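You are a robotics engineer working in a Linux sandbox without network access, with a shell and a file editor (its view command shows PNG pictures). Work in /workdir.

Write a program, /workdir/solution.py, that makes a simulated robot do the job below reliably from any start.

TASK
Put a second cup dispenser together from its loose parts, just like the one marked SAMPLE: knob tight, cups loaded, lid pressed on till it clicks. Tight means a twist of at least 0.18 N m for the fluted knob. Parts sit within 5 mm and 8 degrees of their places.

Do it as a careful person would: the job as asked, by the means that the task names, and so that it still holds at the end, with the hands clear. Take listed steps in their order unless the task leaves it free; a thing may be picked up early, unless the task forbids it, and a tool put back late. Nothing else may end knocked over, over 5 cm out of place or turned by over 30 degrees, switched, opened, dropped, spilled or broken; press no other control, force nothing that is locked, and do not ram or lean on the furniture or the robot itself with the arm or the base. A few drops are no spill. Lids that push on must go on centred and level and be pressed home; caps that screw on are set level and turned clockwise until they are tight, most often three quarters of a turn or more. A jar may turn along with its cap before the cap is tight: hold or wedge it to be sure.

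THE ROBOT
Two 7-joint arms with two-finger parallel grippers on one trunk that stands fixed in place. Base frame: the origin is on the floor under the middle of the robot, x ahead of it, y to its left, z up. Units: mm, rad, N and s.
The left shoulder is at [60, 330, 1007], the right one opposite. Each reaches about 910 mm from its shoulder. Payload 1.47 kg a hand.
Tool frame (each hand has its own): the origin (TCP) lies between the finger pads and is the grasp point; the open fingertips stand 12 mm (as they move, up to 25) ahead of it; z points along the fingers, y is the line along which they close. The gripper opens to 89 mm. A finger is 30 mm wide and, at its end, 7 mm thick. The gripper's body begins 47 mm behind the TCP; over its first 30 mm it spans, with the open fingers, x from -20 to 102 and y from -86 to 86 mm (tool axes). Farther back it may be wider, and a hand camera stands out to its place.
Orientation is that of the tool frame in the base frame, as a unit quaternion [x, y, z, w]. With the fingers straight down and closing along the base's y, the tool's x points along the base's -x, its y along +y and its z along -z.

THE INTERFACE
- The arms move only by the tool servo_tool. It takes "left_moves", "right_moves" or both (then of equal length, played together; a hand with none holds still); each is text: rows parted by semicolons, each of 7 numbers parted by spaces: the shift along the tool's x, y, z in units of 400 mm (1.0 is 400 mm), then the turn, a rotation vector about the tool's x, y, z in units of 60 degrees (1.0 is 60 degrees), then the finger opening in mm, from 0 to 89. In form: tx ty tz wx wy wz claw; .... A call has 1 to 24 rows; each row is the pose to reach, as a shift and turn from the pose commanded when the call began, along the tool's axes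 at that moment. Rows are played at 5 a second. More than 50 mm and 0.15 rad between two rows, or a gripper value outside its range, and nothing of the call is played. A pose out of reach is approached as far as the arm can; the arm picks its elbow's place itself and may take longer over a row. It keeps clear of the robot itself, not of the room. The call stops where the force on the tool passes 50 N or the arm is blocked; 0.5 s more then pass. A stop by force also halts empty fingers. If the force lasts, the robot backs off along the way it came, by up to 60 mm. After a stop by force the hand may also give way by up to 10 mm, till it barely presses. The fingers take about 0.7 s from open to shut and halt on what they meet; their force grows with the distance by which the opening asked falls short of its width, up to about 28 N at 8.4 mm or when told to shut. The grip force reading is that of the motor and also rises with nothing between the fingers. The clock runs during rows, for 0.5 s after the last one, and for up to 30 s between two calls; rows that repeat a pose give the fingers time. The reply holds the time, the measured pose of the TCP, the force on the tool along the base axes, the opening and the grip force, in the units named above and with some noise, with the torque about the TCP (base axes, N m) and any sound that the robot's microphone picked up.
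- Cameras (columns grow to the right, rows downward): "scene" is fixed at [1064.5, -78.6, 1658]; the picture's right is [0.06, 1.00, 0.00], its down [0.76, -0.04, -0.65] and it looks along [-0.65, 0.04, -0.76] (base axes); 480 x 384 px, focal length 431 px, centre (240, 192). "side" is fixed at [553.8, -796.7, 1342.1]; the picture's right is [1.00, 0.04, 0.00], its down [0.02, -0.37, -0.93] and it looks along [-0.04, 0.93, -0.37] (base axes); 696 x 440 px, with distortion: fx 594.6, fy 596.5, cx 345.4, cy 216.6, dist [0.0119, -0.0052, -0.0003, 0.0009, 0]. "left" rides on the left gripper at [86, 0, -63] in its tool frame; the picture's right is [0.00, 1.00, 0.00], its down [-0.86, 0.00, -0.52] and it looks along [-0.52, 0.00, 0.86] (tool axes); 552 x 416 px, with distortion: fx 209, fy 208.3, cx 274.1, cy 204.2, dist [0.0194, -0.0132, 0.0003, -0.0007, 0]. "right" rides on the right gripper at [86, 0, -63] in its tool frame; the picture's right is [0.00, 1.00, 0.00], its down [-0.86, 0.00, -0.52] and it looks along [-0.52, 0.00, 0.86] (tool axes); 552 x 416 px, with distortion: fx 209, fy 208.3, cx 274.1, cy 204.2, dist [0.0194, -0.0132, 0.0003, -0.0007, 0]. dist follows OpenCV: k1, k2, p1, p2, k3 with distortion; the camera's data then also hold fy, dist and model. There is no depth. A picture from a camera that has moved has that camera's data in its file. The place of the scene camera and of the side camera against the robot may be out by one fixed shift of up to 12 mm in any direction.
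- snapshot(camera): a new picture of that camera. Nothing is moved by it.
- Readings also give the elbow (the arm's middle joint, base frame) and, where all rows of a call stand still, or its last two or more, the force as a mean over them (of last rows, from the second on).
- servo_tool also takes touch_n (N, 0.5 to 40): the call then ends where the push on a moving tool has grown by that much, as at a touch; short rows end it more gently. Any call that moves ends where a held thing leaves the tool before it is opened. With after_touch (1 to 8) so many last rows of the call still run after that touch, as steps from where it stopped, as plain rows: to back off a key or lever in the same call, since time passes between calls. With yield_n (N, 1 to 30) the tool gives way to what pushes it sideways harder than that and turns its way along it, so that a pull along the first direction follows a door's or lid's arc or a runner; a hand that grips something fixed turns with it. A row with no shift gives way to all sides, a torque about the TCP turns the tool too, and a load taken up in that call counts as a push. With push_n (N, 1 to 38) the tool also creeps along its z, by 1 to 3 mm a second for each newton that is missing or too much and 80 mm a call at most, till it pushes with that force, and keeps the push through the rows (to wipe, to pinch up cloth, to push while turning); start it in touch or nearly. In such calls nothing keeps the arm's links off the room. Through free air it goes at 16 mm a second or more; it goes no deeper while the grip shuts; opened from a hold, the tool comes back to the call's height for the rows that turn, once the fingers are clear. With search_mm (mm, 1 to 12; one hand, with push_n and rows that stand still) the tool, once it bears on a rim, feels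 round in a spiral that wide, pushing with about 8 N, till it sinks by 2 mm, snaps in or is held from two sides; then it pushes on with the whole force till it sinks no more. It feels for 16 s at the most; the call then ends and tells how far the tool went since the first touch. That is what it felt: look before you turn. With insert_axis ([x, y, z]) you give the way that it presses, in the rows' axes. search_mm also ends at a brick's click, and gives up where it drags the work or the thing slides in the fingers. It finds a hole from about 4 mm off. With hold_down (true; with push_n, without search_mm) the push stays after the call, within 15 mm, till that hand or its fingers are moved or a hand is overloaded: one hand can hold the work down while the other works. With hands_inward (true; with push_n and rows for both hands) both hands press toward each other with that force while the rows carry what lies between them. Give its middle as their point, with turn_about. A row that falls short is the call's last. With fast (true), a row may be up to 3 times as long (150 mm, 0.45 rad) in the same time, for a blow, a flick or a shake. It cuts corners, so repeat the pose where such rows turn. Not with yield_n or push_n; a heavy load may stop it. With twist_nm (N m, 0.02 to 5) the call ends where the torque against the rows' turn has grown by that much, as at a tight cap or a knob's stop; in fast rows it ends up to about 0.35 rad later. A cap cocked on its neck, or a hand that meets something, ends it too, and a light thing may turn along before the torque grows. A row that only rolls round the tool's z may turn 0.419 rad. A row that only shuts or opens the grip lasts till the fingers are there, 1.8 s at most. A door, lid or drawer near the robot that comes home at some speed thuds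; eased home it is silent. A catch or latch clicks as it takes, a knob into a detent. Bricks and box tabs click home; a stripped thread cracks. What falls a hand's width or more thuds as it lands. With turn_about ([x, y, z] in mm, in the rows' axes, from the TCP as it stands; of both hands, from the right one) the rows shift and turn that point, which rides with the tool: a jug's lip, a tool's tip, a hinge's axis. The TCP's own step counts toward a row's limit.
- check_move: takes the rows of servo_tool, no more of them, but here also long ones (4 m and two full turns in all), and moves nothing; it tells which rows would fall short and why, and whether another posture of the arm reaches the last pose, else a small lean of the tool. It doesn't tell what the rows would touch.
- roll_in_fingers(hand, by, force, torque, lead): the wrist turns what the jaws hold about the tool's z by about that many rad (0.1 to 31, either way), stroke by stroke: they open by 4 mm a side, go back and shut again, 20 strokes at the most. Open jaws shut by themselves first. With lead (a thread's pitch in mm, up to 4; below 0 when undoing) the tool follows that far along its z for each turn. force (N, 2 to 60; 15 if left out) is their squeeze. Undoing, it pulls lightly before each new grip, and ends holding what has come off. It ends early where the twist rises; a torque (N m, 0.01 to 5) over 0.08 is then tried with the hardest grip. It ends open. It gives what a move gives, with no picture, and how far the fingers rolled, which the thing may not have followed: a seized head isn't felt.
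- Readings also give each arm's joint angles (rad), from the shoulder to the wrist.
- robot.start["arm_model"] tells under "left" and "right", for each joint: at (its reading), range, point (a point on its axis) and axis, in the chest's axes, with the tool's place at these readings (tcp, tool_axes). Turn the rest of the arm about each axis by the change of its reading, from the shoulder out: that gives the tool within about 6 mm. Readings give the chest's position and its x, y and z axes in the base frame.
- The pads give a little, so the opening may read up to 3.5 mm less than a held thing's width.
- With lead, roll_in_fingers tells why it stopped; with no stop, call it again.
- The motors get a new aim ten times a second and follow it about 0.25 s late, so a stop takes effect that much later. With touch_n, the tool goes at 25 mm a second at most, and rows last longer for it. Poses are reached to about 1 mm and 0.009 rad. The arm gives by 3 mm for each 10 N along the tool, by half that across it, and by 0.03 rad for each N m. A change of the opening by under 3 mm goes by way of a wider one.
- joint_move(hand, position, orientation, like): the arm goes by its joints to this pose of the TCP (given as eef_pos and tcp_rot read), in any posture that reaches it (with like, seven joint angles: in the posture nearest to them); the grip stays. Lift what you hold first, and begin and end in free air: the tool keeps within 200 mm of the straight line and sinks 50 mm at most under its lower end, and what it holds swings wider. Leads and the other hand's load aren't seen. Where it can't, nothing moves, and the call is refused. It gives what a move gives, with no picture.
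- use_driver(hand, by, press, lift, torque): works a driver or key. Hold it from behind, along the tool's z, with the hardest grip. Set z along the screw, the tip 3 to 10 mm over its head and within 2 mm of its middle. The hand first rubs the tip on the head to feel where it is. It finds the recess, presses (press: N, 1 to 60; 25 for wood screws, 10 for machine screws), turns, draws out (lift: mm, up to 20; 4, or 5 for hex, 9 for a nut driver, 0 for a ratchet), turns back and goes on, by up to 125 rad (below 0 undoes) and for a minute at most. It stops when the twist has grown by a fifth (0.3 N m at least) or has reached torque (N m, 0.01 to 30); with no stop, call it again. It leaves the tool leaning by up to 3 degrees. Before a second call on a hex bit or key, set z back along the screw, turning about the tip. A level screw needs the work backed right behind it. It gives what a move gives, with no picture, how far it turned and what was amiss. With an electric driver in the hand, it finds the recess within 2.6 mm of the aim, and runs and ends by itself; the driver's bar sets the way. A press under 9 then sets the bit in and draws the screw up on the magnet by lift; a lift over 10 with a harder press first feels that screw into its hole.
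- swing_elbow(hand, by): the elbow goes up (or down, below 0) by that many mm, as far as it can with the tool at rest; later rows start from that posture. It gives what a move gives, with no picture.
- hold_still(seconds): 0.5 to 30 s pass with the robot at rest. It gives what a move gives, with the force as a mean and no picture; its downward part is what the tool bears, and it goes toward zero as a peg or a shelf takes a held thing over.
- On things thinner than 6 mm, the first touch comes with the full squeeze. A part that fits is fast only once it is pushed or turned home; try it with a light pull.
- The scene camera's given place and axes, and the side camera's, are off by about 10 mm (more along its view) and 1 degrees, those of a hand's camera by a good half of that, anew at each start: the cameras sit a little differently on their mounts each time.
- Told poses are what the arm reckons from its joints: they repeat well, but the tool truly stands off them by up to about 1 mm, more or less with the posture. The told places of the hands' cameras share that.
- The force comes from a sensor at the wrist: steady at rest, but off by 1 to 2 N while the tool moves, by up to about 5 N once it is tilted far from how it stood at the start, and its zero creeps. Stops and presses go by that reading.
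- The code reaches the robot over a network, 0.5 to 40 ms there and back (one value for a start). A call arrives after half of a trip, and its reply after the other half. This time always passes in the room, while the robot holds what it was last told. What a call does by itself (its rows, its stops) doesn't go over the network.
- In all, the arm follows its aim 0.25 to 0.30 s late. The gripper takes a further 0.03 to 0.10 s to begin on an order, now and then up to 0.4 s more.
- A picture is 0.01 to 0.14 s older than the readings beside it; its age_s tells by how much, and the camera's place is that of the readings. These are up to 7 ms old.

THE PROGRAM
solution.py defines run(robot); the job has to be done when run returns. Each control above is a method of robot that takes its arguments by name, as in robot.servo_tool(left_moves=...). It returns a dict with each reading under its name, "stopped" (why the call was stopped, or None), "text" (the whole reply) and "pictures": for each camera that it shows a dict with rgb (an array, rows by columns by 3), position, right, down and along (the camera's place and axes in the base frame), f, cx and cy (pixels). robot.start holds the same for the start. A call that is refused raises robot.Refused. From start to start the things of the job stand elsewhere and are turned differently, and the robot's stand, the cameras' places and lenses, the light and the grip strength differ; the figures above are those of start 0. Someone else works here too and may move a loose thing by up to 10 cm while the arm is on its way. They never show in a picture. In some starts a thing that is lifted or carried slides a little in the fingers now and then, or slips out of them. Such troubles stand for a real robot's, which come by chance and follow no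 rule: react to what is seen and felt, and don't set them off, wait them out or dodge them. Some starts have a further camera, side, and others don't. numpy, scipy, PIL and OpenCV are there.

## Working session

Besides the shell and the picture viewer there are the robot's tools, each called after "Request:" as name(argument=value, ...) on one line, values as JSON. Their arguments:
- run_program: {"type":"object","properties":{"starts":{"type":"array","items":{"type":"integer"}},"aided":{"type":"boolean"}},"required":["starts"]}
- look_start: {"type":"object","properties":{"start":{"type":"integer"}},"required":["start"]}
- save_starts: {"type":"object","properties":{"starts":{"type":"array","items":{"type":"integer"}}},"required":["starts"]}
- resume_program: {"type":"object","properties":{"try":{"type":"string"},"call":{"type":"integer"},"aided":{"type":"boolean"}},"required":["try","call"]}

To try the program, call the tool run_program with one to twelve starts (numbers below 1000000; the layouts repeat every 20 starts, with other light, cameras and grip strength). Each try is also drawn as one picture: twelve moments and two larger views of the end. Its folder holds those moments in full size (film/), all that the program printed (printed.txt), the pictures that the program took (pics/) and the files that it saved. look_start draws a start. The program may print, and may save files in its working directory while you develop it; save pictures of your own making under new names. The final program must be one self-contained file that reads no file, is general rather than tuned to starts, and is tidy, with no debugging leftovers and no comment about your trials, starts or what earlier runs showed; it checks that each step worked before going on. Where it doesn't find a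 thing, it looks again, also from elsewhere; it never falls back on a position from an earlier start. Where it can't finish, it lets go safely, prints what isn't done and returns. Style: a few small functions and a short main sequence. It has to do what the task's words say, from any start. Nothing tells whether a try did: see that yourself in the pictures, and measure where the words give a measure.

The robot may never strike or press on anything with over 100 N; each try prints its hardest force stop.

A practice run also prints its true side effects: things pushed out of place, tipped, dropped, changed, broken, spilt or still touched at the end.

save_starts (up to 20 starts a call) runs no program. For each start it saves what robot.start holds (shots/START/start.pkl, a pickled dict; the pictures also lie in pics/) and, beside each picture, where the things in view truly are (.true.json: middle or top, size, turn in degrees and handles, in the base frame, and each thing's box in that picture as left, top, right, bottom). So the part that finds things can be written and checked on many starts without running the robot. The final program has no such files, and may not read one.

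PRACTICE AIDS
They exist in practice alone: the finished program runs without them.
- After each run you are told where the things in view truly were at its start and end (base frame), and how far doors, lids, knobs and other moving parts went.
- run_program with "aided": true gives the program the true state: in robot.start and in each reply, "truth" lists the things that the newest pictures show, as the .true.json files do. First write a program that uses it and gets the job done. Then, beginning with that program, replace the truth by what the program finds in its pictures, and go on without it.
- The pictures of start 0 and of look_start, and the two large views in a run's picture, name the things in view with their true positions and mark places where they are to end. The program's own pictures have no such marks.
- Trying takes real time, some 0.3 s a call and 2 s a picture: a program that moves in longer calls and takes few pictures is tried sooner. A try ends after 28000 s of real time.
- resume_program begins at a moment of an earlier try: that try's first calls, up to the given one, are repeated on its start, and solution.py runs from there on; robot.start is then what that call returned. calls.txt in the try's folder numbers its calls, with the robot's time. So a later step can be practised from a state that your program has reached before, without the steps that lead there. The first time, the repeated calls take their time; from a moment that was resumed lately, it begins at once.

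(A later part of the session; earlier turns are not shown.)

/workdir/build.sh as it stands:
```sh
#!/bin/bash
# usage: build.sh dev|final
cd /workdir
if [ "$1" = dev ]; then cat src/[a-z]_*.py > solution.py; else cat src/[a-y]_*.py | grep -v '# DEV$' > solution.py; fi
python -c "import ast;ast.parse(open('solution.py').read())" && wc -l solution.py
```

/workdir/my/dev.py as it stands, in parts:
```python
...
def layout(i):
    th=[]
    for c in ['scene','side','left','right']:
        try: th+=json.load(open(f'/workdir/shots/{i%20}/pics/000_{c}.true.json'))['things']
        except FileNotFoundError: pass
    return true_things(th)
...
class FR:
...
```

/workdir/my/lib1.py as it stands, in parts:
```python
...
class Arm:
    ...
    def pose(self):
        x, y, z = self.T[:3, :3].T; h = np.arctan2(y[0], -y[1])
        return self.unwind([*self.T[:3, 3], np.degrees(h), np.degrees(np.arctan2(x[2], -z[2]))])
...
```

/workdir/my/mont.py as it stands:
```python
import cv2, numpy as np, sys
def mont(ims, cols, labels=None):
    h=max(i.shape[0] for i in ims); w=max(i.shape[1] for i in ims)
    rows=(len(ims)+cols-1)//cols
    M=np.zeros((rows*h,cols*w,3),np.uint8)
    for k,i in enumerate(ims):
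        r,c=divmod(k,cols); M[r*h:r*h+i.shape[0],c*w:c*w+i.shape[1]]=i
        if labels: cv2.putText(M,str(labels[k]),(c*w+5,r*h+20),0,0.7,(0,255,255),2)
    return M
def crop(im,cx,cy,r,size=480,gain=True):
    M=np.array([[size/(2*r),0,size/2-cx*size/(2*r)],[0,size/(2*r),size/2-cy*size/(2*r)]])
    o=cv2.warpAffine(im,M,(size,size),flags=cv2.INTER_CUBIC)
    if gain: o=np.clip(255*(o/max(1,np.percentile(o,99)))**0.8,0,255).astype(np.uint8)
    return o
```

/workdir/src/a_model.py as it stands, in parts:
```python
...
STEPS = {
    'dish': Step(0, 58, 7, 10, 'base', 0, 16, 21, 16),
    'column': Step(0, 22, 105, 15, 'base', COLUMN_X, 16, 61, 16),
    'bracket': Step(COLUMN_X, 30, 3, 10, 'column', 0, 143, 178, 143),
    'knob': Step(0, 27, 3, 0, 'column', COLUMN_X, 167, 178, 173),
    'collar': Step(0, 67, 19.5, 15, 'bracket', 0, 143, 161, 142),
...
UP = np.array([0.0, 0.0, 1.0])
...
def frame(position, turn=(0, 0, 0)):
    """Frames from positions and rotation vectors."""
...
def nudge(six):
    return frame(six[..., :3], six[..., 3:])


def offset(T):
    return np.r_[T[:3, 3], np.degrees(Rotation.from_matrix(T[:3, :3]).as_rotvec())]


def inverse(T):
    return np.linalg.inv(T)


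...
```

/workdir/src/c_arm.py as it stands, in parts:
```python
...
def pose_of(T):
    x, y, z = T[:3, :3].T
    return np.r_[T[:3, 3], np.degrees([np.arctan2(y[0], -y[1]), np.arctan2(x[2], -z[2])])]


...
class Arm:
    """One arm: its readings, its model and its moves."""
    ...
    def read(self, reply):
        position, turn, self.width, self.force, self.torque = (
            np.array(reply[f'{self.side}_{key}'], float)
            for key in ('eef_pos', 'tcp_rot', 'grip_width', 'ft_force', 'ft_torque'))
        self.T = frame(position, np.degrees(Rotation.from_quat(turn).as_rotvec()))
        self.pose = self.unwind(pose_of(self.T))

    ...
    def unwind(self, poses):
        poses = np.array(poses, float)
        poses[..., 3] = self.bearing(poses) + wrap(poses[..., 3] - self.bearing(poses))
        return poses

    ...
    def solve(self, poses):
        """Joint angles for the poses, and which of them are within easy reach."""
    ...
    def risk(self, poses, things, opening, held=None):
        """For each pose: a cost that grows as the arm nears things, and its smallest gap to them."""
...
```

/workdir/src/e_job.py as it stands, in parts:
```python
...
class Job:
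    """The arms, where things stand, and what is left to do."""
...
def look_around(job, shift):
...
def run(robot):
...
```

```bash
cd /workdir && cat src/c_arm.py src/d_plan.py
```

```text
# ---------------------------------------------------------------- the arms

OPEN = 89.0
# How far a held part may slide down in the fingers.
SLIDE = 24


class Setback(Exception):
    """A step did not work out."""


def tool_frames(poses):
    poses = np.asarray(poses, float)
    heading, tilt = np.radians(poses[..., 3:4]), np.radians(poses[..., 4:5])
    ahead = np.concatenate([np.cos(heading), np.sin(heading), 0 * heading], -1)
    x, z = ahead * np.cos(tilt) + UP * np.sin(tilt), ahead * np.sin(tilt) - UP * np.cos(tilt)
    T = frame(poses[..., :3])
    T[..., :3, :3] = np.stack([x, np.cross(z, x), z], -1)
    return T


def pose_of(T):
    x, y, z = T[:3, :3].T
    return np.r_[T[:3, 3], np.degrees([np.arctan2(y[0], -y[1]), np.arctan2(x[2], -z[2])])]


def raised(poses, by):
    return np.asarray(poses) + np.multiply.outer(by, [0, 0, 1, 0, 0])


def sample_path(waypoints, step):
    """Poses along straight lines, at most a step apart; a degree counts as 6 mm."""
    poses = [waypoints[:1]]
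    for a, b in zip(waypoints, waypoints[1:]):
        length = max(np.linalg.norm(b[:3] - a[:3]), 6 * np.linalg.norm(b[3:] - a[3:]))
        poses.append(np.linspace(a, b, int(np.ceil(length / step)) + 1)[1:])
    return np.concatenate(poses)


def hand_spheres(opening):
    """The hand with its camera and wrist as spheres (x, y, z, radius) in the tool's frame."""
    tip, y = fingertip(opening), opening / 2
    half = [(x, y + 4, tip - back, 4) for x in (-11, 0, 11) for back in (4, 14, 26)]
    half += [(-6, y + 9, tip - 40, 11), (6, y + 9, tip - 40, 11), (0, y + 24, tip - 58, 14),
             (0, y / 2 + 50, -72, 14), (0, 25, -72, 26), (0, 20, -110, 38)]
    middle = [(0, 0, -72, 26), (-42, 0, -97, 28), (92, 0, -72, 24), (58, 0, -96, 12),
              (0, 0, -150, 54), (0, 0, -195, 50), (0, 0, -240, 52)]
    return np.r_[half, np.multiply(half, [1, -1, 1, 1]), middle]


def part_spheres(name, T, radius=3):
    points = np.concatenate([contour(s, s.b - radius if s.round else s.a - radius, s.b - radius, z, 22)[0]
                             for s in SHAPES[name] for z in np.arange(s.z0 + radius, s.z1, 30)])
    return np.c_[apply(T, points), np.full(len(points), radius)]


class Arm:
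    """One arm: its readings, its model and its moves."""

    def __init__(self, robot, side):
        self.robot, self.side, self.sign = robot, side, 1 if side == 'left' else -1
        model = robot.start['arm_model'][side]
        axes, origin = np.array(robot.start['chest axes']), np.array(robot.start['chest position'])
        self.zero_joints, self.limits = np.array(model['at']), np.array(model['range']).T
        self.points, self.axes = model['point'] @ axes + origin, model['axis'] @ axes
        self.zero_tool = frame(model['tcp'] @ axes + origin)
        self.zero_tool[:3, :3] = (model['tool_axes'] @ axes).T
        self.read(robot.start)
        picture = robot.start['pictures'][side]
        camera = frame(picture['position'])
        camera[:3, :3] = np.transpose([picture[axis] for axis in ('right', 'down', 'along')])
        self.camera, self.mount = inverse(self.T) @ camera, np.eye(4)
        self.opening, self.held, self.heard, self.tried = OPEN, None, '', []

    def read(self, reply):
        position, turn, self.width, self.force, self.torque = (
            np.array(reply[f'{self.side}_{key}'], float)
            for key in ('eef_pos', 'tcp_rot', 'grip_width', 'ft_force', 'ft_torque'))
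        self.T = frame(position, np.degrees(Rotation.from_quat(turn).as_rotvec()))
        self.pose = self.unwind(pose_of(self.T))

    def bearing(self, poses):
        """Direction from the shoulder to the hand."""
        return np.degrees(np.arctan2(poses[..., 1] - self.points[0, 1], poses[..., 0] - self.points[0, 0]))

    def unwind(self, poses):
        poses = np.array(poses, float)
        poses[..., 3] = self.bearing(poses) + wrap(poses[..., 3] - self.bearing(poses))
        return poses

    def links(self, joints):
        """The tool's frames and the joints' points and axes at these joint angles."""
        T, points, axes = frame(np.zeros((len(joints), 3))), [], []
        for point, axis, turn in zip(self.points, self.axes, np.degrees(joints - self.zero_joints).T):
            points.append(T[:, :3, :3] @ point + T[:, :3, 3])
            axes.append(T[:, :3, :3] @ axis)
            T = T @ frame(point, np.outer(turn, axis)) @ frame(-point)
        return T @ self.zero_tool, np.stack(points, 1), np.stack(axes, 1)

    def solve(self, poses):
        """Joint angles for the poses, and which of them are within easy reach."""
        goal, bearing = tool_frames(poses), np.radians(self.bearing(poses))
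        twist = self.sign * (np.radians(poses[:, 3]) - bearing)
        joints = [0, -0.1, 0, 1.6, 0, 1.4, 0] + np.outer(twist, [-0.2, 0, 0.2, 0, 0, 0, 1])
        joints[:, 0] -= self.sign * bearing
        for _ in range(14):
            T, points, axes = self.links(joints)
            turn = Rotation.from_matrix(goal[:, :3, :3] @ T[:, :3, :3].swapaxes(1, 2)).as_rotvec()
            error = np.c_[(goal - T)[:, :3, 3] / 300, turn]
            J = np.concatenate([np.cross(axes, T[:, None, :3, 3] - points) / 300, axes], 2)
            change = (J @ np.linalg.solve(J.swapaxes(1, 2) @ J + 1e-3 * np.eye(6), error[..., None]))[..., 0]
            change /= np.maximum(1, 2 * abs(change).max(1, keepdims=True))
            joints = np.clip(joints + change, self.limits[0] + 0.12, self.limits[1] - 0.12)
        return joints, (np.linalg.norm(error, axis=1) < 3e-3) & (joints[:, 3] > 0.62) & (abs(twist) < 2.9)

    def risk(self, poses, things, opening, held=None):
        """For each pose: a cost that grows as the arm nears things, and its smallest gap to them."""
        shape, poses = poses.shape[:-1], poses.reshape(-1, 5)
        joints, reached = self.solve(poses)
        _, points, axes = self.links(joints)
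        elbow, wrist, across = points[:, 3], points[:, 5], axes[:, 5]
        back = axes[:, 4] * np.sign(np.sum(axes[:, 4] * (elbow - wrist), 1, keepdims=True))
        arm = [wrist + by * across for by in (-55, 0, 55)] + [wrist + by * back for by in range(60, 301, 60)] + [elbow]
        hand = hand_spheres(opening)
        if held:
            name, in_tool = held
            hand = np.r_[hand, part_spheres(name, in_tool), part_spheres(name, in_tool @ frame(-SLIDE * UP))]
        centres = np.concatenate([apply(tool_frames(poses), hand[:, :3]), np.stack(arm, 1)], 1)
        radii = np.r_[hand[:, 3], 52, 55, 52, 85, 70, 58, 55, 55, 80]
        gaps = [centres[..., 2] - TABLE + np.where(radii < 12, 20, -20)]
        gaps += [distance for name, T in things.items() for distance in distances(name, T, centres)]
        gaps = (np.array(gaps) - radii).min(2)
        cost = (4 * (8 - gaps).clip(0) + 0.5 * (25 - gaps).clip(0)).sum(0) + 1000 * ~reached
        return cost.reshape(shape), np.where(reached, gaps.min(0), -np.inf).reshape(shape)

    def send(self, frames, openings=None, **options):
        """Play one call of rows, given as tool frames in the base frame."""
        openings = openings or [self.opening] * len(frames)
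        rows = [np.r_[offset(inverse(self.T) @ T) / [400, 400, 400, 60, 60, 60], opening]
                for T, opening in zip(frames, openings)]
        text = ';'.join(' '.join(f'{value:.5f}' for value in row) for row in rows)
        reply = self.robot.servo_tool(**{self.side + '_moves': text}, **options)
        self.read(reply)
        self.opening, self.heard = openings[-1], self.heard + (reply.get('heard') or '')
        if self.held and self.width < STEPS[self.held[0]].width - 8:
            name, self.held = self.held[0], None
            raise Setback(f'the {name} slipped out of the fingers')
        return reply

    def move(self, *waypoints, step=40, **stops):
        """Go through the waypoints. Tell whether one of the given stops ended the move."""
        path = sample_path(np.array([self.pose, *waypoints, waypoints[-1]]), step)
        path = np.r_[path[1:], path[-1:]]
        for part in np.array_split(path, -(-len(path) // 24)):
            why = self.send(tool_frames(part), **stops)['stopped']
            if why and not stops:
                raise Setback(f'the {self.side} arm was {why}')
            if why:
                return True
        return False

    def go_to(self, *waypoints, step=20):
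        """Go through waypoints in free air, and make sure of the last one."""
        self.move(*waypoints, step=step)
        if abs(self.pose - waypoints[-1]).max() > 2.5:
            self.move(waypoints[-1], step=step)
        if abs(self.pose - waypoints[-1]).max() > 5:
            raise Setback(f'the {self.side} arm fell short of its goal')

    def ways_up(self, pose, levels, things, opening, held=None):
        """For each level: the best pose there to rise to in a straight line, with the line's cost and gap."""
        inward = np.r_[self.points[0, :2] - pose[:2], 0, 0, 0]
        moves = [pull * inward + [0, 0, 0, 0, lean] for lean in (0, 15) for pull in (0, 0.1, 0.2, 0.3)]
        tops = raised(pose, (levels - pose[2]).clip(0))[:, None] + moves
        cost, gap = self.risk(np.linspace(pose, tops, 7)[1:], things, opening, held)
        best = np.arange(len(levels)), (cost.max(0) + 0.3 * np.arange(len(moves))).argmin(1)
        return tops[best], cost.max(0)[best], gap.min(0)[best]

    def travel(self, goal, things, opening=None):
        """Go up, across and down to a pose by the way that keeps clearest of the things."""
        goal, self.opening = self.unwind(goal), opening or self.opening
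        load = things, float(self.width) if self.held else self.opening, self.held
        levels = np.arange(min(self.pose[2], goal[2]), 1400, 35)
        tops = [self.ways_up(pose, levels, *load)[0] for pose in (self.pose, goal)]
        routes = [np.array([self.pose, first, second, goal]) for first, second in zip(*tops)]
        paths = [sample_path(route, 20) for route in routes]
        costs = np.split(self.risk(np.concatenate(paths), *load)[0], np.cumsum([len(path) for path in paths])[:-1])
        best = np.argmin([(cost + 1).sum() for cost in costs])
        note('route', self.side, routes[best][1:].round().tolist(), 'gap', self.risk(paths[best][2:-2] if len(paths[best]) > 4 else paths[best], things, load[1])[1].min().round(), self.risk(paths[best], *load)[1].min().round())  # DEV
        self.go_to(*routes[best][1:], step=40)

    def grip(self, opening):
        self.send([self.T], [opening])

    def look(self):
        return View(self, self.robot.snapshot(camera=self.side)['pictures'][self.side])

# ---------------------------------------------------------------- planning

STROKE = 90
SAFE_GAP = 12

Plan = namedtuple('Plan', 'cost gap arm grasp place')
cost_of = attrgetter('cost')


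def grasp_poses(name, T, headings, tilt):
    """Poses at which the fingers hold a part that stands upright at T."""
    step = STEPS[name]
    pad_height = step.low + 8 * np.cos(np.radians(tilt)) + 15 * abs(np.sin(np.radians(tilt)))
    poses = np.array([[*apply(T, np.array([step.grip_x, 0, pad_height]))[0], h, tilt] for h in headings])
    poses[:, :3] -= tool_frames(poses)[:, :3, 2] * (fingertip(step.width) - 8)
    return poses


def hover_height(name):
    return max(60, clear_height(name) + 17)


def clear_height(name):
    """How far over the grasp the fingertips are clear of the part."""
    return max(25, height(name) - STEPS[name].low + 8)


def entry_height(name):
    return STEPS[name].entry - STEPS[name].rest


def opening_for(name, spare):
    return min(OPEN, STEPS[name].width + spare)


def rate(arm, poses, offsets, things, opening):
    """Cost and smallest gap of each pose, taken over the given offsets from it."""
    lines = poses[:, None] + offsets
    cost, gap = arm.risk(lines, things, opening)
    return cost.max(1) + abs(lines[..., 3] - arm.bearing(lines)).max(1) / 12, gap.min(1)


def plan_with(arm, tilt, name, things, spot):
    """The best headings for this arm and tilt to take a part to its seat, or to a spot on the table."""
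    others = without(things, name)
    turns = np.arange(0, 360, {'column': 90, 'bracket': 180}.get(name, 15))
    target = seat(name, things, 'rest') if spot is None else spot
    grasps, places = (arm.unwind(grasp_poses(name, T, yaw_of(T) + turns, tilt)) for T in (things[name], target))
    lifts, lowers = (raised(np.zeros(5), np.linspace(0, top, 4)) for top in (hover_height(name), max(entry_height(name) + 20, clear_height(name) + 5)))
    if name == 'knob':
        lowers = np.r_[lowers, np.outer(np.linspace(0, STROKE + 40, 8), [0, 0, 0, -1, 0])]
    grasp_cost, grasp_gap = rate(arm, grasps, lifts, others, opening_for(name, 24))
    place_cost, place_gap = rate(arm, places, lowers if spot is None else lifts, others, opening_for(name, 14))
    cost = grasp_cost[:, None] + place_cost + abs(grasps[:, None, 3] - places[:, 3]) / 40
    if name == 'bracket':
        cost[~np.eye(2, dtype=bool)] = np.inf
    i, j = np.unravel_index(cost.argmin(), cost.shape)
    gap = min(grasp_gap[i], place_gap[j] + 8 * (spot is None))
    return Plan(cost[i, j] + abs(tilt - STEPS[name].tilt) / 2 + 10 * arm.tried.count((name, tilt)), gap, arm, grasps[i], places[j])


def with_way_out(option, name, things):
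    """The plan, rated also by the way between the part and the free air over everything."""
    hover = raised(option.grasp, hover_height(name))
    _, (cost,), (gap,) = option.arm.ways_up(hover, np.array([TABLE + 270]), without(things, name), STEPS[name].width)
    return option._replace(cost=option.cost + cost, gap=min(option.gap, gap))


def plan(arms, name, things, spot=None):
    """The best arm and poses for a part. A way that was tried before counts as worse."""
    tilts = range(-10, 41 if spot is not None else STEPS[name].tilt + 21, 10)
    best = None
    for option in sorted((plan_with(arm, tilt, name, things, spot) for arm in arms for tilt in tilts), key=cost_of):
        if best is None or option.cost < best.cost:
            best = min(filter(None, (best, with_way_out(option, name, things))), key=cost_of)
    return best


def lack_of_room(option):
    return np.clip(SAFE_GAP - option.gap, 0, 100)


def forecast(arms, things, todo):
    """The lack of room that each of the remaining steps will meet."""
    things, lacks = dict(things), {}
    for name in todo:
        lacks[name] = lack_of_room(plan(arms, name, things))
        things[name] = seat(name, things)
    return lacks


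def spots_for(name, things, vacated):
    """Where a part could be set down: on a vacated spot or, the long bracket, turned where it lies."""
    if name == 'bracket':
        vacated = [things[name] @ frame([25, 0, 0], turn * UP) @ frame([-25, 0, 0]) for turn in (-60, 60)]
    return [spot for spot in vacated if is_free(part_spheres(name, spot)[:, :3], without(things, name), 15).all()]


def clearing_move(arms, things, todo, vacated):
    """A part and a spot for it that make room for a cramped step, if there are such."""
    lacks = forecast(arms, things, todo)
    cramped = [things[name][:3, 3] for name in todo if lacks[name] > 3]
    nearby = [name for name in todo if any(np.linalg.norm(things[name][:3, 3] - place) < 150 for place in cramped)]
    best, lowest = None, sum(lacks.values()) - 3
    for name in nearby:
        for spot in spots_for(name, things, vacated):
            lack = lack_of_room(plan(arms, name, things, spot))
            if lack < lowest:
                lack += sum(forecast(arms, {**things, name: spot}, todo).values())
            if lack < lowest:
                best, lowest = (name, spot), lack
    return best
```

```bash
cd /workdir && cat src/e_job.py src/z_dev.py
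```

```text
# ---------------------------------------------------------------- the job

ATTEMPTS = 8
PITCH, FLUTE, TIGHT = 1.0, 45, 0.25
FIRM_GRIP, SLID_GRIP = np.array([1, 0.5, 1, 0.01, 0.3, 0.01]), np.array([6, 0.5, 5, 0.01, 5, 0.01])
SEARCH_ORDER = (('base', 'sample'), ('bracket', 'tube', 'knob', 'cups'), ('collar', 'lid', 'dish', 'column'))
# Poses of the left hand; the right one mirrors them.
LOOKOUTS = np.array([(420, 190, 1250, -90, 30), (450, 150, 1250, 0, 30)])
PARKED = np.array([250, 400, 1270, 0, 0])


class Job:
    """The arms, where things stand, and what is left to do."""

    def __init__(self, robot):
        self.arms = [Arm(robot, 'left'), Arm(robot, 'right')]
        self.first_views = [View(arm, robot.start['pictures'][arm.side]) for arm in self.arms]
        self.things, self.todo, self.vacated, self.origin = {}, list(STEPS), [], None

    @property
    def assembly(self):
        return ['base'] + [name for name in STEPS if name not in self.todo]


def mirrored(pose, arm):
    return pose * [1, arm.sign, 1, arm.sign, 1]


def park(arm, things):
    if abs(arm.pose - mirrored(PARKED, arm)).max() > 5:
        arm.travel(mirrored(PARKED, arm), things)


def look_around(job, shift):
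    views = []
    for arm in job.arms:
        for pose in LOOKOUTS + shift:
            arm.travel(mirrored(pose, arm), job.things, OPEN)
            views.append(arm.look())
        park(arm, job.things)
    return views


def confirm(views, things, names, threshold):
    """Refine the place of a thing, with those that it carries. Tell whether it shows there."""
    trial = dict(things)
    shown = align(views, trial, names, things[names[0]], table_error(names[0]), tries=4) > threshold
    if shown:
        things.update(trial)
    return shown


def survey(job, attempt):
    """Look over the table, from other places each time, and find what is not where it was."""
    views, things = look_around(job, [(0, -50, 30)[attempt % 3], (0, 70, -60)[attempt % 3], 0, 0, 0]), job.things
    calibrate = bool(job.first_views)
    views, job.first_views = views + job.first_views, []
    for arm in job.arms * calibrate:
        find_mount([view for view in views if view.arm is arm])
    for names in [job.assembly] + [[name] for name in job.todo]:
        if names[0] in things and not confirm(views, things, names, FAR_MATCH):
            for name in names:
                del things[name]
    for names in SEARCH_ORDER:
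        search(views, things, [name for name in names if name not in things])
        if 'base' not in things:
            raise Setback('the base is not to be seen')
        things.update({name: seat(name, things) for name in job.assembly[1:]})
        if calibrate:
            fit(views, things, [([name], things[name], table_error(name)) for name in without(things, 'sample')],
                (3, 2, 2), calibrate)
    name = job.todo[0]
    if name not in things and likeness(views, {**things, name: seat(name, things)}, [name]) > FAR_MATCH / 2:
        things[name] = seat(name, things)
    for name in SHAPES:
        if name not in things:
            raise Setback(f'the {name} is not to be seen')


def take_hold(job, names, way):
    """Look from close by at a part, the last of the things that stand together, and grip it."""
    arm, grasp, name, things = way.arm, way.grasp, names[-1], job.things
    for other in job.arms:
        if other is not arm:
            park(other, things)
    arm.tried.append((name, grasp[4]))
    arm.travel(raised(grasp, hover_height(name)), things, opening_for(name, 24))
    for _ in range(2):
        before = yaw_of(things[name])
        if not confirm([arm.look()], things, names, NEAR_MATCH if names == [name] else FAR_MATCH):
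            raise Setback(f'the {name} is not where it was')
        grasp = grasp_poses(name, things[name], [grasp[3] + wrap(yaw_of(things[name]) - before)], grasp[4])[0]
        arm.go_to(raised(grasp, clear_height(name)))
    if arm.move(grasp, step=5, touch_n=6):
        raise Setback(f'the hand met something on its way to the {name}')
    arm.grip(0)
    arm.heard = ''
    if abs(arm.width - STEPS[name].width) > 4:
        raise Setback(f'the fingers did not get hold of the {name}')


def pick_up(job, name, way):
    arm = way.arm
    take_hold(job, [name], way)
    job.origin = job.things.pop(name), way.grasp[3]
    in_tool = inverse(arm.T) @ job.origin[0]
    arm.held = name, frame([0, -in_tool[1, 3], 0]) @ in_tool
    arm.go_to(raised(arm.pose, hover_height(name)))


def check_grip(arm, view, things):
    """See how the part now sits in the fingers. Return all things' places, with the part's."""
    name, in_tool = arm.held
    pads = view.tool @ frame([0, 0, fingertip(view.opening) - 8])
    firm, *slides = ({**things, name: frame(-drop * UP) @ view.tool @ in_tool} for drop in (0, 0, SLIDE / 2, SLIDE))
    fit([view], firm, [([name], pads, FIRM_GRIP)], (3, 2, 2))
    for scene in slides:
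        align([view], scene, [name], pads, SLID_GRIP, tries=8)
    slid = max(slides, key=lambda scene: evidence([view], scene, [name]))
    scene = slid if evidence([view], slid, [name]) > 1.3 * evidence([view], firm, [name]) else firm
    note('grip', name, *[x for s in (firm, slid) for x in (offset(inverse(pads) @ s[name] @ inverse(view.tool @ in_tool) @ pads)[[0, 1, 2, 4]].round(1), round(evidence([view], s, [name])))], 'SLID' * (scene is slid))  # DEV
    arm.held = name, inverse(view.tool) @ scene[name]
    return scene


def holding_pose(arm, target, heading):
    """The pose near this heading that sets the held part upright on the target."""
    name, in_tool = arm.held
    yaw = heading + yaw_of(tool_frames([0, 0, 0, 0, arm.pose[4]]) @ in_tool)
    if name in PERIOD:
        yaw += wrap(yaw_of(target) - yaw, PERIOD[name])
    return arm.unwind(pose_of(frame(target[:3, 3], yaw * UP) @ inverse(in_tool)))


def viewpoint(arm, above, things):
    """A pose above and behind the seat, from which the camera sees past the held part."""
    back = np.array([np.cos(np.radians(above[3])), np.sin(np.radians(above[3])), 0, 0, 0])
    poses = np.array([raised(above, up) - by * back for by, up in product((45, 30, 15, 0), (25, 10))])
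    return poses[(arm.risk(poses, things, float(arm.width), arm.held)[0] + 15 * np.arange(len(poses))).argmin()]


def aim(job, arm, name, heading):
    """Carry the part over its seat, measuring both. Return where it is to rest."""
    things, on, clear = job.things, STEPS[name].on, entry_height(name) + 12
    above = raised(holding_pose(arm, seat(name, things, 'rest'), heading), clear)
    arm.travel(viewpoint(arm, above, things), things)
    view = arm.look()
    scene = check_grip(arm, view, things)
    if not confirm([view], scene, job.assembly, NEAR_MATCH / 2):
        raise Setback('the base is not where it was')
    things.update(without(scene, name))
    fit([view], scene, [([on], scene[on], table_error(on, 1.5, 1.5))], (2, 1.5, 1.5))
    target = scene[on] @ inverse(things[on]) @ seat(name, things, 'rest')
    arm.go_to(raised(holding_pose(arm, target, heading), clear))
    check_grip(arm, arm.look(), things)
    note('target', name, target[:3, 3].round(1), round(yaw_of(target), 1), 'base', things['base'][:3, 3].round(1), round(yaw_of(things['base']), 1))  # DEV
    return target


def lower(arm, level, force=6, step=4):
    """Go straight down toward a level, until the part bears with this force."""
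    arm.move(raised(arm.pose, level - 2 * force - arm.pose[2]), step=step, touch_n=force)


def insert(job, arm, name, heading):
    """Lower the held part into its seat. If it catches on the rim, aim again and feel for the way in."""
    for feel in (False, True, True):
        target = aim(job, arm, name, heading)
        pose = holding_pose(arm, target, heading)
        inside = pose[2] + max(2.5, min(5, entry_height(name) / 2))
        arm.go_to(raised(pose, entry_height(name) + 5))
        lower(arm, pose[2])
        if feel and arm.pose[2] > inside:
            arm.send([arm.T] * 8, push_n=8, search_mm=4, insert_axis=list(-arm.T[2, :3]))
            lower(arm, pose[2])
        note('inserted', name, round(arm.pose[2] - pose[2], 1))  # DEV
        if arm.pose[2] < inside:
            return target
        arm.go_to(raised(arm.pose, pose[2] + entry_height(name) + 15 - arm.pose[2]))
    raise Setback(f'the {name} does not go in')


def release(arm, name):
    arm.held = None
    arm.grip(opening_for(name, 14))
    arm.go_to(raised(arm.pose, clear_height(name) + 5))


def set_down(job, arm, spot, heading):
    name = arm.held[0]
    arm.travel(raised(holding_pose(arm, spot, heading), hover_height(name)), job.things)
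    check_grip(arm, arm.look(), job.things)
    pose = holding_pose(arm, spot, heading)
    arm.go_to(raised(pose, 15))
    lower(arm, pose[2])
    job.things[name] = frame(spot[:3, 3], yaw_of(arm.T @ arm.held[1]) * UP)
    release(arm, name)


def tighten(arm, knob, way, travel):
    """Run the knob down its thread stroke by stroke, then turn it in small steps until it is tight."""
    heading = way.place[3]

    def turned(angles, down=0):
        return tool_frames(grasp_poses('knob', frame(-down * UP) @ knob, heading - np.array(angles), way.place[4]))

    def regrip(angle):
        arm.opening = opening_for('knob', 15)
        arm.send([arm.T, *turned(np.linspace(heading - arm.pose[3], angle, 6)[1:])], fast=True)
        arm.send(turned([angle] * 3), [arm.opening, arm.opening, 0])
        if abs(arm.width - STEPS['knob'].width) > 4:
            raise Setback('the knob is not on its stud')

    for stroke in range(32):
        regrip(0)
        if arm.send(turned(np.linspace(0, STROKE, 13)[1:], down=1.5), twist_nm=0.12)['stopped']:
            break
        if stroke * PITCH * STROKE / 360 < travel:
            knob = frame(-UP * PITCH * STROKE / 360) @ knob
    else:
        raise Setback('the knob does not take the thread')
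    regrip((heading - arm.pose[3]) % FLUTE)
    free, highest = arm.torque[2], 0
    for angle in heading - arm.pose[3] + np.arange(3, 80, 3):
        arm.send(turned([angle] * 3))
        twist = arm.torque[2] - free
        highest = max(highest, twist)
        if twist > TIGHT or highest > max(0.22, twist + 0.02):
            break
    note('tight', stroke, round(highest, 2))  # DEV
    if highest < 0.2:
        raise Setback('the knob is not tight')


def press_home(arm):
    for force in (18, 24, 30):
        if 'snap' not in arm.heard:
            lower(arm, arm.pose[2], force, step=2.5)
    if 'snap' not in arm.heard:
        raise Setback('the lid does not click')


def install(job, name):
    """Bring a part to its seat, unless it is there already, make it fast and check the result."""
    way, things = plan(job.arms, name, job.things), job.things
    arm = way.arm
    if np.linalg.norm((things[name] - seat(name, things))[:3, 3]) > 10:
        pick_up(job, name, way)
        place = insert(job, arm, name, way.place[3])
        arm.held, things[name] = None, seat(name, things)
        job.vacated.append(job.origin[0])
    elif name in ('knob', 'lid'):
        things[name] = seat(name, things)
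        take_hold(job, job.assembly + [name], way._replace(grasp=way.place))
        place = things[name]
    else:
        return
    if name == 'knob':
        tighten(arm, place, way, (place - things[name])[2, 3])
    if name == 'lid':
        press_home(arm)
    release(arm, name)
    view, scene = arm.look(), dict(things)
    if not confirm([view], scene, job.assembly + [name], 0) or likeness([view], scene, [name]) < 0.1:
        raise Setback(f'the {name} does not show in its place')
    note('done', name, round(likeness([view], scene, [name]), 2))  # DEV


def make_room(job):
    move = clearing_move(job.arms, job.things, job.todo, job.vacated)
    if move:
        name, spot = move
        way = plan(job.arms, name, job.things, spot)
        pick_up(job, name, way)
        set_down(job, way.arm, spot, way.place[3])


def let_go(job):
    """Put back what a hand holds, and bring the hands clear."""
    for arm in job.arms:
        if arm.held:
            set_down(job, arm, *job.origin)
        if arm.opening < arm.width:
            arm.grip(min(OPEN, arm.width + 14))
        park(arm, job.things)


def run(robot):
    job = Job(robot)
    for attempt in range(ATTEMPTS + 1):
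        try:
            if attempt:
                let_go(job)
            if job.todo and attempt < ATTEMPTS:
                survey(job, attempt)
                while job.todo:
                    make_room(job)
                    install(job, job.todo[0])
                    job.todo.pop(0)
                let_go(job)
            break
        except (Setback, robot.Refused) as setback:
            print('Setback:', setback)
            note('SETBACK', setback)  # DEV
    print('Not done: ' + ', '.join(job.todo) if job.todo else 'The dispenser is assembled.')


# ================================================================ development wrapper
import pickle, time, traceback
np.set_printoptions(suppress=True, precision=2, linewidth=200)
NAMES = {'dispenser base': ('base', 24), 'drip dish': ('dish', 0), 'square column': ('column', 0), 'ring bracket': ('bracket', 25.5), 'collar': ('collar', 0),
  'clear tube': ('tube', 0), 'cup stack': ('cups', 0), 'fluted knob': ('knob', 0), 'dispenser lid': ('lid', 0), 'sample cup dispenser': ('sample', 23)}
D = dict(log=[], lines=[], job=None, call=0, t0=time.time(), truth=None)
def true_things(truth):
    out = {}
    for t in truth or []:
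        if t['name'] in NAMES:
            n, off = NAMES[t['name']]
            out[n] = frame([*t['centre'][:2], t['foot_top_z'][0]], UP*(t['yaw'] + 90)) @ frame([-off, 0, 0])
    return out
def note(*a):
    D['lines'].append(f"{D['call']:3d} {time.time()-D['t0']:4.0f} " + ' '.join(map(str, a)))
    open('dev.txt', 'a').write(D['lines'][-1] + '\n')
def errors(names=None):
    tr, th = true_things(D['truth']), D['job'].things
    return ' '.join(f"{n}:{(th[n]-tr[n])[:3,3].round(1)}" + (f"{wrap(yaw_of(th[n])-yaw_of(tr[n]),PERIOD[n]):.1f}" if n in PERIOD else '') for n in (names or th) if n in tr and n in th)
class Spy:
    def __init__(s, robot): s.r, s.start, s.Refused = robot, robot.start, robot.Refused
    def snapshot(s, **k):
        r = s.r.snapshot(**k); D['call'] += 1; D['truth'] = r.get('truth'); D['pic'] = r['pictures'][k['camera']]
        return r
    def __getattr__(s, name):
        def f(**k):
            r = getattr(s.r, name)(**k); D['call'] += 1
            side = k.get('hand') or ('left' if 'left_moves' in k else 'right')
            T = frame(np.array(r[side + '_eef_pos']), np.degrees(Rotation.from_quat(r[side + '_tcp_rot']).as_rotvec()))
            n = k.get(side + '_moves', '').count(';') + 1
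            opts = {a: b for a, b in k.items() if not a.endswith('moves') and a != 'insert_axis'}
            note('     ', side[0], f"t={r['time_s']} n={n}", pose_of(T).round(1), 'F', r[side + '_ft_force'], 'Tz', r[side + '_ft_torque'][2], 'w', r[side + '_grip_width'], opts or '', (r['stopped'] or '')[:90], r.get('heard') or '')
            return r
        return f
_look = Arm.look
def look(arm):
    v = _look(arm); j = D['job']
    pic = dict(D['pic']); pic['rgb'] = cv2.imencode('.png', np.asarray(pic['rgb']))[1]
    D['log'].append(dict(call=D['call'], cam=arm.side, pic=pic, T=arm.T, width=arm.width, mount=arm.mount, camera=arm.camera, held=arm.held, things=dict(j.things), todo=list(j.todo), truth=D['truth']))
    if arm.held and D['truth']:
        tr = true_things(D['truth']); n = arm.held[0]
        if n in tr: note('look, held', n, 'true-est', (tr[n] - arm.T @ arm.held[1])[:3, 3].round(1))
    return v
Arm.look = look
_init = Job.__init__
def init(s, robot): _init(s, robot); D['job'] = s
Job.__init__ = init
def spy(name, after):
    f = globals()[name]
    def g(*a, **k):
        r = f(*a, **k); after(r, *a, **k); return r
    globals()[name] = g
_align = align
def align(views, things, names, pivot, error, tries=1):
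    before = things[names[0]]; r = _align(views, things, names, pivot, error, tries)
    if tries == 4:
        tr = true_things(D['truth']).get(names[0])
        note('confirm', names[0], len(names), f'like {r:.2f} moved', offset(inverse(before) @ things[names[0]])[[0, 1, 5]].round(1), *(['err', (things[names[0]] - tr)[:2, 3].round(1)] if tr is not None else []))
    return r
spy('survey', lambda r, job, a: note('survey', errors() or {n: T[:2, 3].round().tolist() for n, T in job.things.items()}, [offset(a.mount).round(1) for a in job.arms]))
_take = take_hold
def take_hold(job, name, way):
    note('TAKE', name, way.arm.side, way.grasp.round(), way.place.round(), 'gap', round(way.gap, 1), 'cost', round(way.cost)); return _take(job, name, way)
spy('clearing_move', lambda r, *a: r and note('CLEAR', r[0], r[1][:2, 3].round()))
SKIP = False
if SKIP:
    def tighten(*a): pass
_run = run
def run(robot):
    try: _run(Spy(robot))
    except Exception: traceback.print_exc(); note(traceback.format_exc())
    pickle.dump(D['log'], open('log.pkl', 'wb'))
    print('\n'.join(l for l in D['lines'] if 'SLID' in l or 'CLEAR' in l or 'thud' in l or 'Traceback' in l), '\nreal s', round(time.time() - D['t0']), 'cpu', round(time.process_time()), 'calls', D['call'])
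```

```bash
cd /workdir && cat my/dev.py my/tplan.py; ls my; ls runs
```

```text
import pickle,time,sys,glob,json
sys.path.insert(0,'/workdir/my')
from mont import *
exec(''.join(open(f).read() for f in sorted(glob.glob('/workdir/src/[a-y]_*.py'))))
note=print
np.set_printoptions(suppress=True,precision=2,linewidth=160)
NAMES = {'dispenser base': ('base', 24), 'drip dish': ('dish', 0), 'square column': ('column', 0), 'ring bracket': ('bracket', 25.5), 'collar': ('collar', 0),
  'clear tube': ('tube', 0), 'cup stack': ('cups', 0), 'fluted knob': ('knob', 0), 'dispenser lid': ('lid', 0), 'sample cup dispenser': ('sample', 23)}
def true_things(truth):
    out = {}
    for t in truth:
        if t['name'] in NAMES:
            n, off = NAMES[t['name']]
            out[n] = frame([*t['centre'][:2], t['foot_top_z'][0]], UP*(t['yaw'] + 90)) @ frame([-off, 0, 0])
    return out
class FA:
    def __init__(s): s.mount=np.eye(4); s.camera=nudge(np.array([86.1,0,-62.9,-24.4,-24.4,87.57]))
def mkviews(L,arms=None):
    arms=arms or {'left':FA(),'right':FA()}; V=[]
    for l in L:
        a=arms[l['cam']]; a.T=l['T']; a.width=l['width']; V.append(View(a,l['pic']))
    return V,arms
def layout(i):
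    th=[]
    for c in ['scene','side','left','right']:
        try: th+=json.load(open(f'/workdir/shots/{i%20}/pics/000_{c}.true.json'))['things']
        except FileNotFoundError: pass
    return true_things(th)
def logged_survey(i):
    L=pickle.load(open(glob.glob(f'/workdir/runs/01[01]_start{i}/log.pkl')[0],'rb'))
    return (*mkviews(L),layout(i))
class FR:
    def __init__(s,i): s.start=pickle.load(open(f'/workdir/shots/{i}/start.pkl','rb'))
def draw(v,things,z=2,fingers=False):
    im=np.uint8(np.clip(v.rgb[:,:,::-1]*190,0,255)); im[v.clear<.5,0]|=64
    im=cv2.resize(im,None,fx=z,fy=z,interpolation=cv2.INTER_CUBIC)
    for P in [v.visible_edges(n,things)[0] for n in things]+[v.finger_edges()[0]]*fingers:
        for a in v.project(P): cv2.circle(im,tuple(int(t) for t in (a*z+(z-1)/2)*8),8,(0,0,255),-1,cv2.LINE_AA,3)
    return im
def runlog(run):
    L=pickle.load(open(glob.glob(f'/workdir/runs/{run}*/log.pkl')[0],'rb'))
    for l in L: l['pic']['rgb']=cv2.imdecode(l['pic']['rgb'],-1)
    return {l['call']:l for l in L}
def view_of(l):
    a=FA(); a.T,a.width,a.mount,a.camera,a.held=l['T'],l['width'],l['mount'],l['camera'],l['held']; return View(a,l['pic'])
exec(open('my/dev.py').read())
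for i in map(int,sys.argv[1:]):
    R=FR(i); arms=[Arm(R,'left'),Arm(R,'right')]; th=layout(i); line=''; t0=time.time(); spots=[]; todo=list(STEPS)
    for n in STEPS:
        m=clearing_move(arms,th,todo,spots)
        if m:
            p=plan(arms,m[0],th,m[1]); line+=f'[{m[0]}->{m[1][:2,3].round()} {p.arm.side[0]}{p.grasp[4]:.0f} g{p.gap:.0f}]'; th[m[0]]=m[1]
        p=plan(arms,n,th); spots.append(th[n]); th[n]=seat(n,th); todo.pop(0)
        line+=f'|{n[:3]} {p.arm.side[0]}{p.grasp[4]:.0f} {p.cost:.0f} {p.gap:.0f}'.ljust(15)
    print(f'{i:2d}',line,int(time.time()-t0),flush=True)
a.png
b.png
cal14.pkl
dev.py
dimfit.py
e1.py
e2.py
e3.py
e4.py
e5.py
e6.py
e7.py
ed.py
env.py
lib0.py
lib1.py
mont.py
ov.pkl
samples.png
scene_0.png
scene_1.png
t1.py
t10.py
t11.py
t12.py
t13.py
t14.py
t15.py
t16.py
t2.py
t20.py
t21.py
t22.py
t23.py
t3.py
t4.py
t5.py
t6.py
t7.py
t8.py
t9.py
tplan.py
tplan2.py
002_start14
003_start14
004_start14
005_start14
006_start14
007_start14
008_start14
009_start14
010_start20
010_start21
010_start22
010_start23
010_start24
010_start25
010_start26
010_start27
010_start28
010_start29
011_start30
011_start31
011_start32
011_start33
011_start34
011_start35
011_start36
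011_start37
011_start38
011_start39
012_start43
013_start40
013_start41
013_start42
013_start44
014_start41
```

```bash
cd /workdir && cat > my/mock.py <<'EOF'
exec(open('my/dev.py').read())
import collections
VERB='-v' in sys.argv
def note(*a):
    if VERB: print(*a)
class Mock:
    class Refused(Exception): pass
    def __init__(s,i):
        s.start=FR(i).start; s.st={k:v for k,v in s.start.items() if k.startswith(('left','right'))}; s.calls=0; s.rows=0; s.turn=0; s.bad=[]; s.gap=collections.defaultdict(lambda:99)
    def servo_tool(s,**k):
        side='left' if 'left_moves' in k else 'right'; arm=[a for a in J.arms if a.side==side][0]
        rows=np.array([r.split() for r in k[side+'_moves'].split(';')],float); assert len(rows)<=24
        Ts=arm.T@nudge(rows[:,:6]*[400,400,400,60,60,60]); prev=arm.T; stopped=None; heard=''
        for T in Ts:
            o=offset(inverse(prev)@T); f=3 if k.get('fast') else 1; prev=T
            if np.linalg.norm(o[:3])>50*f or np.radians(np.linalg.norm(o[3:]))>.15*f: s.bad.append(('row',o.round(1)))
        poses=arm.unwind([pose_of(T) for T in Ts]); ok=arm.solve(poses)[1]
        if not ok.all(): s.bad.append(('reach',J.todo[:1],poses[~ok][0].round()))
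        if not k.keys()&{'touch_n','twist_nm','fast'} and len(rows)>3:
            free=poses[np.linalg.norm(poses[:,:2]-poses[-1,:2],axis=1)>3]; free=free[np.linalg.norm(free[:,:2]-arm.pose[:2],axis=1)>3]
            if len(free):
                g=arm.risk(free,J.things,arm.opening if not arm.held else float(arm.width),arm.held)[1].min(); key=(J.todo[:1] or ['end'])[0]; s.gap[key]=min(s.gap[key],round(g))
        T=Ts[-1]
        if 'touch_n' in k and arm.held: T=frame(UP*2*k['touch_n'])@T; stopped='touch'
        elif k.get('touch_n',0)>10: T=arm.T; heard='snap'; stopped='touch'
        if 'twist_nm' in k:
            s.turn+=1
            if s.turn>=24: T=Ts[10]; stopped='twist'
        w=rows[-1,6] or STEPS[J.now].width
        tq=s.st[side+'_ft_torque'][2]+.03*(s.turn>=24 and len(rows)==3)
        s.st.update({side+'_eef_pos':T[:3,3],side+'_tcp_rot':Rotation.from_matrix(T[:3,:3]).as_quat(),side+'_grip_width':w,side+'_ft_torque':[0,0,tq]})
        s.calls+=1; s.rows+=len(rows)
        return dict(s.st,stopped=stopped,heard=heard)
Arm.look=lambda s: type('V',(),dict(tool=s.T))()
def survey(job,attempt):
    look_around(job,np.zeros(5))
    if not job.things: job.things.update(layout(I))
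confirm=lambda *a:True
likeness=lambda *a:1
fit=lambda *a:0
def check_grip(arm,view,things): return {**things,arm.held[0]:arm.T@arm.held[1]}
_i=Job.__init__
def ini(s,r):
    global J; _i(s,r); J=s
Job.__init__=ini
_t=take_hold
def take_hold(job,names,way):
    job.now=names[-1]; LINE.append(f'{names[-1][:3]} {way.arm.side[0]}{way.grasp[4]:.0f} g{way.gap:.0f}'); _t(job,names,way)
for I in [int(a) for a in sys.argv[1:] if a!='-v']:
    R=Mock(I); LINE=[]; t0=time.process_time(); run(R)
    print(I,' | '.join(LINE),'\n   gaps',dict(R.gap),'calls',R.calls,'rows',R.rows,'cpu',int(time.process_time()-t0),R.bad,flush=True)
EOF
export OMP_NUM_THREADS=1 OPENBLAS_NUM_THREADS=1; (python my/mock.py 0 1 2 3 4 5 6 7 8 9 > my/m0.txt 2>&1 &  python my/mock.py 10 11 12 13 14 15 16 17 18 19 > my/m1.txt 2>&1; wait); cat my/m0.txt my/m1.txt
```

```text
The dispenser is assembled.
0 dis r10 g16 | lid r10 g24 | col r10 g40 | bra r10 g19 | cup r30 g31 | kno r0 g19 | col r20 g18 | tub r30 g31 | cup r20 g28 | lid l20 g20 
   gaps {'dish': -3, 'column': -3, 'bracket': -3, 'knob': 3, 'collar': -3, 'tube': -3, 'cups': -3, 'lid': -3, 'end': 31} calls 218 rows 1375 cpu 34 []
The dispenser is assembled.
1 dis r10 g16 | kno r0 g22 | col r10 g47 | bra r10 g19 | kno l0 g19 | col r20 g18 | tub r30 g44 | cup r30 g28 | lid l-10 g15 
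   gaps {'dish': -3, 'column': -3, 'bracket': -3, 'knob': 3, 'collar': -3, 'tube': -3, 'cups': -3, 'lid': -3, 'end': 23} calls 208 rows 1347 cpu 27 []
The dispenser is assembled.
2 dis l10 g16 | lid r20 g23 | col l10 g68 | bra l10 g19 | kno r0 g19 | col l10 g17 | tub r30 g27 | cup r30 g22 | lid l20 g20 
   gaps {'dish': -3, 'column': -3, 'bracket': -3, 'knob': 3, 'collar': 27, 'tube': -3, 'cups': -3, 'lid': -3, 'end': 31} calls 211 rows 1391 cpu 31 []
The dispenser is assembled.
3 dis r10 g16 | col l0 g25 | bra r10 g19 | kno l10 g19 | col r20 g18 | tub r30 g22 | cup r30 g28 | lid l20 g20 
   gaps {'dish': -3, 'column': -3, 'bracket': -3, 'knob': 2, 'collar': -3, 'tube': -3, 'cups': -3, 'lid': -3, 'end': 30} calls 199 rows 1321 cpu 22 []
The dispenser is assembled.
4 dis l10 g16 | kno l10 g14 | col l20 g57 | bra r10 g19 | kno r10 g20 | col l20 g18 | tub r30 g44 | cup l30 g28 | lid r20 g20 
   gaps {'dish': 24, 'column': -3, 'bracket': -3, 'knob': 3, 'collar': -3, 'tube': -3, 'cups': -3, 'lid': -3, 'end': 31} calls 210 rows 1380 cpu 38 []
The dispenser is assembled.
5 dis r10 g16 | lid r20 g8 | col r10 g48 | bra r10 g19 | kno l0 g14 | col r20 g18 | tub r30 g24 | cup r30 g28 | lid l20 g20 
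   gaps {'dish': -3, 'column': -3, 'bracket': -3, 'knob': 3, 'collar': -3, 'tube': -3, 'cups': -3, 'lid': -3, 'end': 32} calls 208 rows 1326 cpu 28 []
The dispenser is assembled.
6 dis r-10 g16 | lid r20 g15 | col l10 g54 | bra r10 g19 | kno l0 g15 | col r20 g18 | tub r30 g23 | cup r30 g21 | lid l20 g20 
   gaps {'dish': 21, 'column': -3, 'bracket': -3, 'knob': 3, 'collar': -3, 'tube': -3, 'cups': -3, 'lid': -3, 'end': 30} calls 211 rows 1382 cpu 27 []
The dispenser is assembled.
7 dis r10 g16 | col r20 g24 | bra r10 g19 | kno r10 g20 | col l20 g18 | tub r30 g44 | cup r30 g28 | lid r20 g20 
   gaps {'dish': -3, 'column': -3, 'bracket': -3, 'knob': 3, 'collar': -3, 'tube': -3, 'cups': -3, 'lid': -3, 'end': 31} calls 196 rows 1259 cpu 20 []
The dispenser is assembled.
8 dis r10 g16 | col r10 g64 | bra r10 g19 | kno r10 g20 | col r20 g18 | tub r30 g23 | cup l30 g26 | lid r20 g20 
   gaps {'dish': -3, 'column': -3, 'bracket': -3, 'knob': 2, 'collar': -3, 'tube': -3, 'cups': -3, 'lid': -3, 'end': 31} calls 196 rows 1265 cpu 21 []
The dispenser is assembled.
9 dis r10 g16 | lid l40 g23 | col r20 g70 | bra r20 g19 | kno l0 g19 | col r10 g17 | tub r30 g24 | cup l30 g28 | lid r20 g20 
   gaps {'dish': 24, 'column': -3, 'bracket': -3, 'knob': 3, 'collar': -3, 'tube': -3, 'cups': -3, 'lid': -3, 'end': 31} calls 211 rows 1417 cpu 28 []
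The dispenser is assembled.
10 dis r10 g16 | lid r20 g19 | col l20 g41 | bra r10 g19 | kno l0 g19 | col r20 g18 | tub r30 g28 | cup r30 g28 | lid l20 g20 
   gaps {'dish': -3, 'column': -3, 'bracket': -3, 'knob': 2, 'collar': -3, 'tube': -3, 'cups': -3, 'lid': -3, 'end': 30} calls 210 rows 1347 cpu 30 []
The dispenser is assembled.
11 dis l10 g16 | col l10 g70 | bra r10 g19 | kno l10 g11 | col l20 g18 | tub r30 g28 | cup r30 g28 | lid r20 g20 
   gaps {'dish': -3, 'column': -3, 'bracket': -3, 'knob': 3, 'collar': 45, 'tube': -3, 'cups': -3, 'lid': -3, 'end': 30} calls 197 rows 1306 cpu 21 []
The dispenser is assembled.
12 dis r10 g16 | lid r20 g20 | col l10 g70 | bra r10 g19 | cup r30 g40 | kno l0 g16 | col r20 g18 | tub r30 g15 | cup r20 g28 | lid l20 g20 
   gaps {'dish': 46, 'column': -3, 'bracket': -3, 'knob': 2, 'collar': -3, 'tube': -3, 'cups': -3, 'lid': -3, 'end': 31} calls 222 rows 1446 cpu 39 []
The dispenser is assembled.
13 dis l10 g16 | lid r20 g27 | col l20 g59 | bra r10 g19 | kno r0 g19 | col l20 g18 | tub r30 g25 | cup r30 g28 | lid l20 g20 
   gaps {'dish': -3, 'column': -3, 'bracket': -3, 'knob': 2, 'collar': -3, 'tube': -3, 'cups': -3, 'lid': -3, 'end': 30} calls 212 rows 1422 cpu 31 []
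The dispenser is assembled.
14 dis l10 g16 | col l10 g40 | bra l10 g19 | kno l0 g19 | col l20 g18 | tub r30 g44 | cup r30 g28 | lid r20 g20 
   gaps {'dish': -3, 'column': -3, 'bracket': -3, 'knob': 3, 'collar': -3, 'tube': -3, 'cups': -3, 'lid': -3, 'end': 30} calls 195 rows 1239 cpu 20 []
The dispenser is assembled.
15 dis l10 g16 | col r10 g60 | bra r20 g19 | kno r10 g20 | col l20 g18 | tub r30 g34 | cup r30 g28 | lid r20 g20 
   gaps {'dish': -3, 'column': -3, 'bracket': -3, 'knob': 3, 'collar': -3, 'tube': -3, 'cups': -3, 'lid': -3, 'end': 31} calls 197 rows 1290 cpu 21 []
The dispenser is assembled.
16 dis l10 g16 | col r10 g41 | bra r10 g19 | kno l0 g19 | col r20 g16 | tub r10 g23 | cup r30 g28 | lid r20 g20 
   gaps {'dish': -3, 'column': -3, 'bracket': -3, 'knob': 3, 'collar': -3, 'tube': -3, 'cups': -3, 'lid': -3, 'end': 30} calls 197 rows 1283 cpu 21 []
The dispenser is assembled.
17 dis r-10 g16 | lid r20 g24 | col r10 g64 | cup r30 g25 | bra r10 g19 | kno r0 g19 | col r20 g18 | tub r30 g24 | cup r40 g19 | lid l20 g20 
   gaps {'dish': 27, 'column': -3, 'bracket': -3, 'knob': 3, 'collar': -3, 'tube': -3, 'cups': -3, 'lid': -3, 'end': 31} calls 217 rows 1355 cpu 32 []
The dispenser is assembled.
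18 dis l10 g16 | cup l30 g25 | col l20 g70 | bra r10 g19 | kno r10 g20 | col l20 g18 | tub r30 g44 | cup r30 g28 | lid r20 g20 
   gaps {'dish': -3, 'column': -3, 'bracket': -3, 'knob': 3, 'collar': -3, 'tube': -3, 'cups': -3, 'lid': -3, 'end': 31} calls 210 rows 1374 cpu 25 []
The dispenser is assembled.
19 bra r0 g14 | dis r10 g16 | lid r20 g25 | col l20 g48 | bra r10 g19 | kno r10 g19 | col r20 g18 | tub r20 g26 | cup r30 g28 | lid l20 g20 
   gaps {'dish': -3, 'column': -3, 'bracket': -3, 'knob': 3, 'collar': -3, 'tube': -3, 'cups': -3, 'lid': -3, 'end': 32} calls 219 rows 1414 cpu 33 []
```

```bash
cd /workdir && ./build.sh dev
```

```text
1155 solution.py
```

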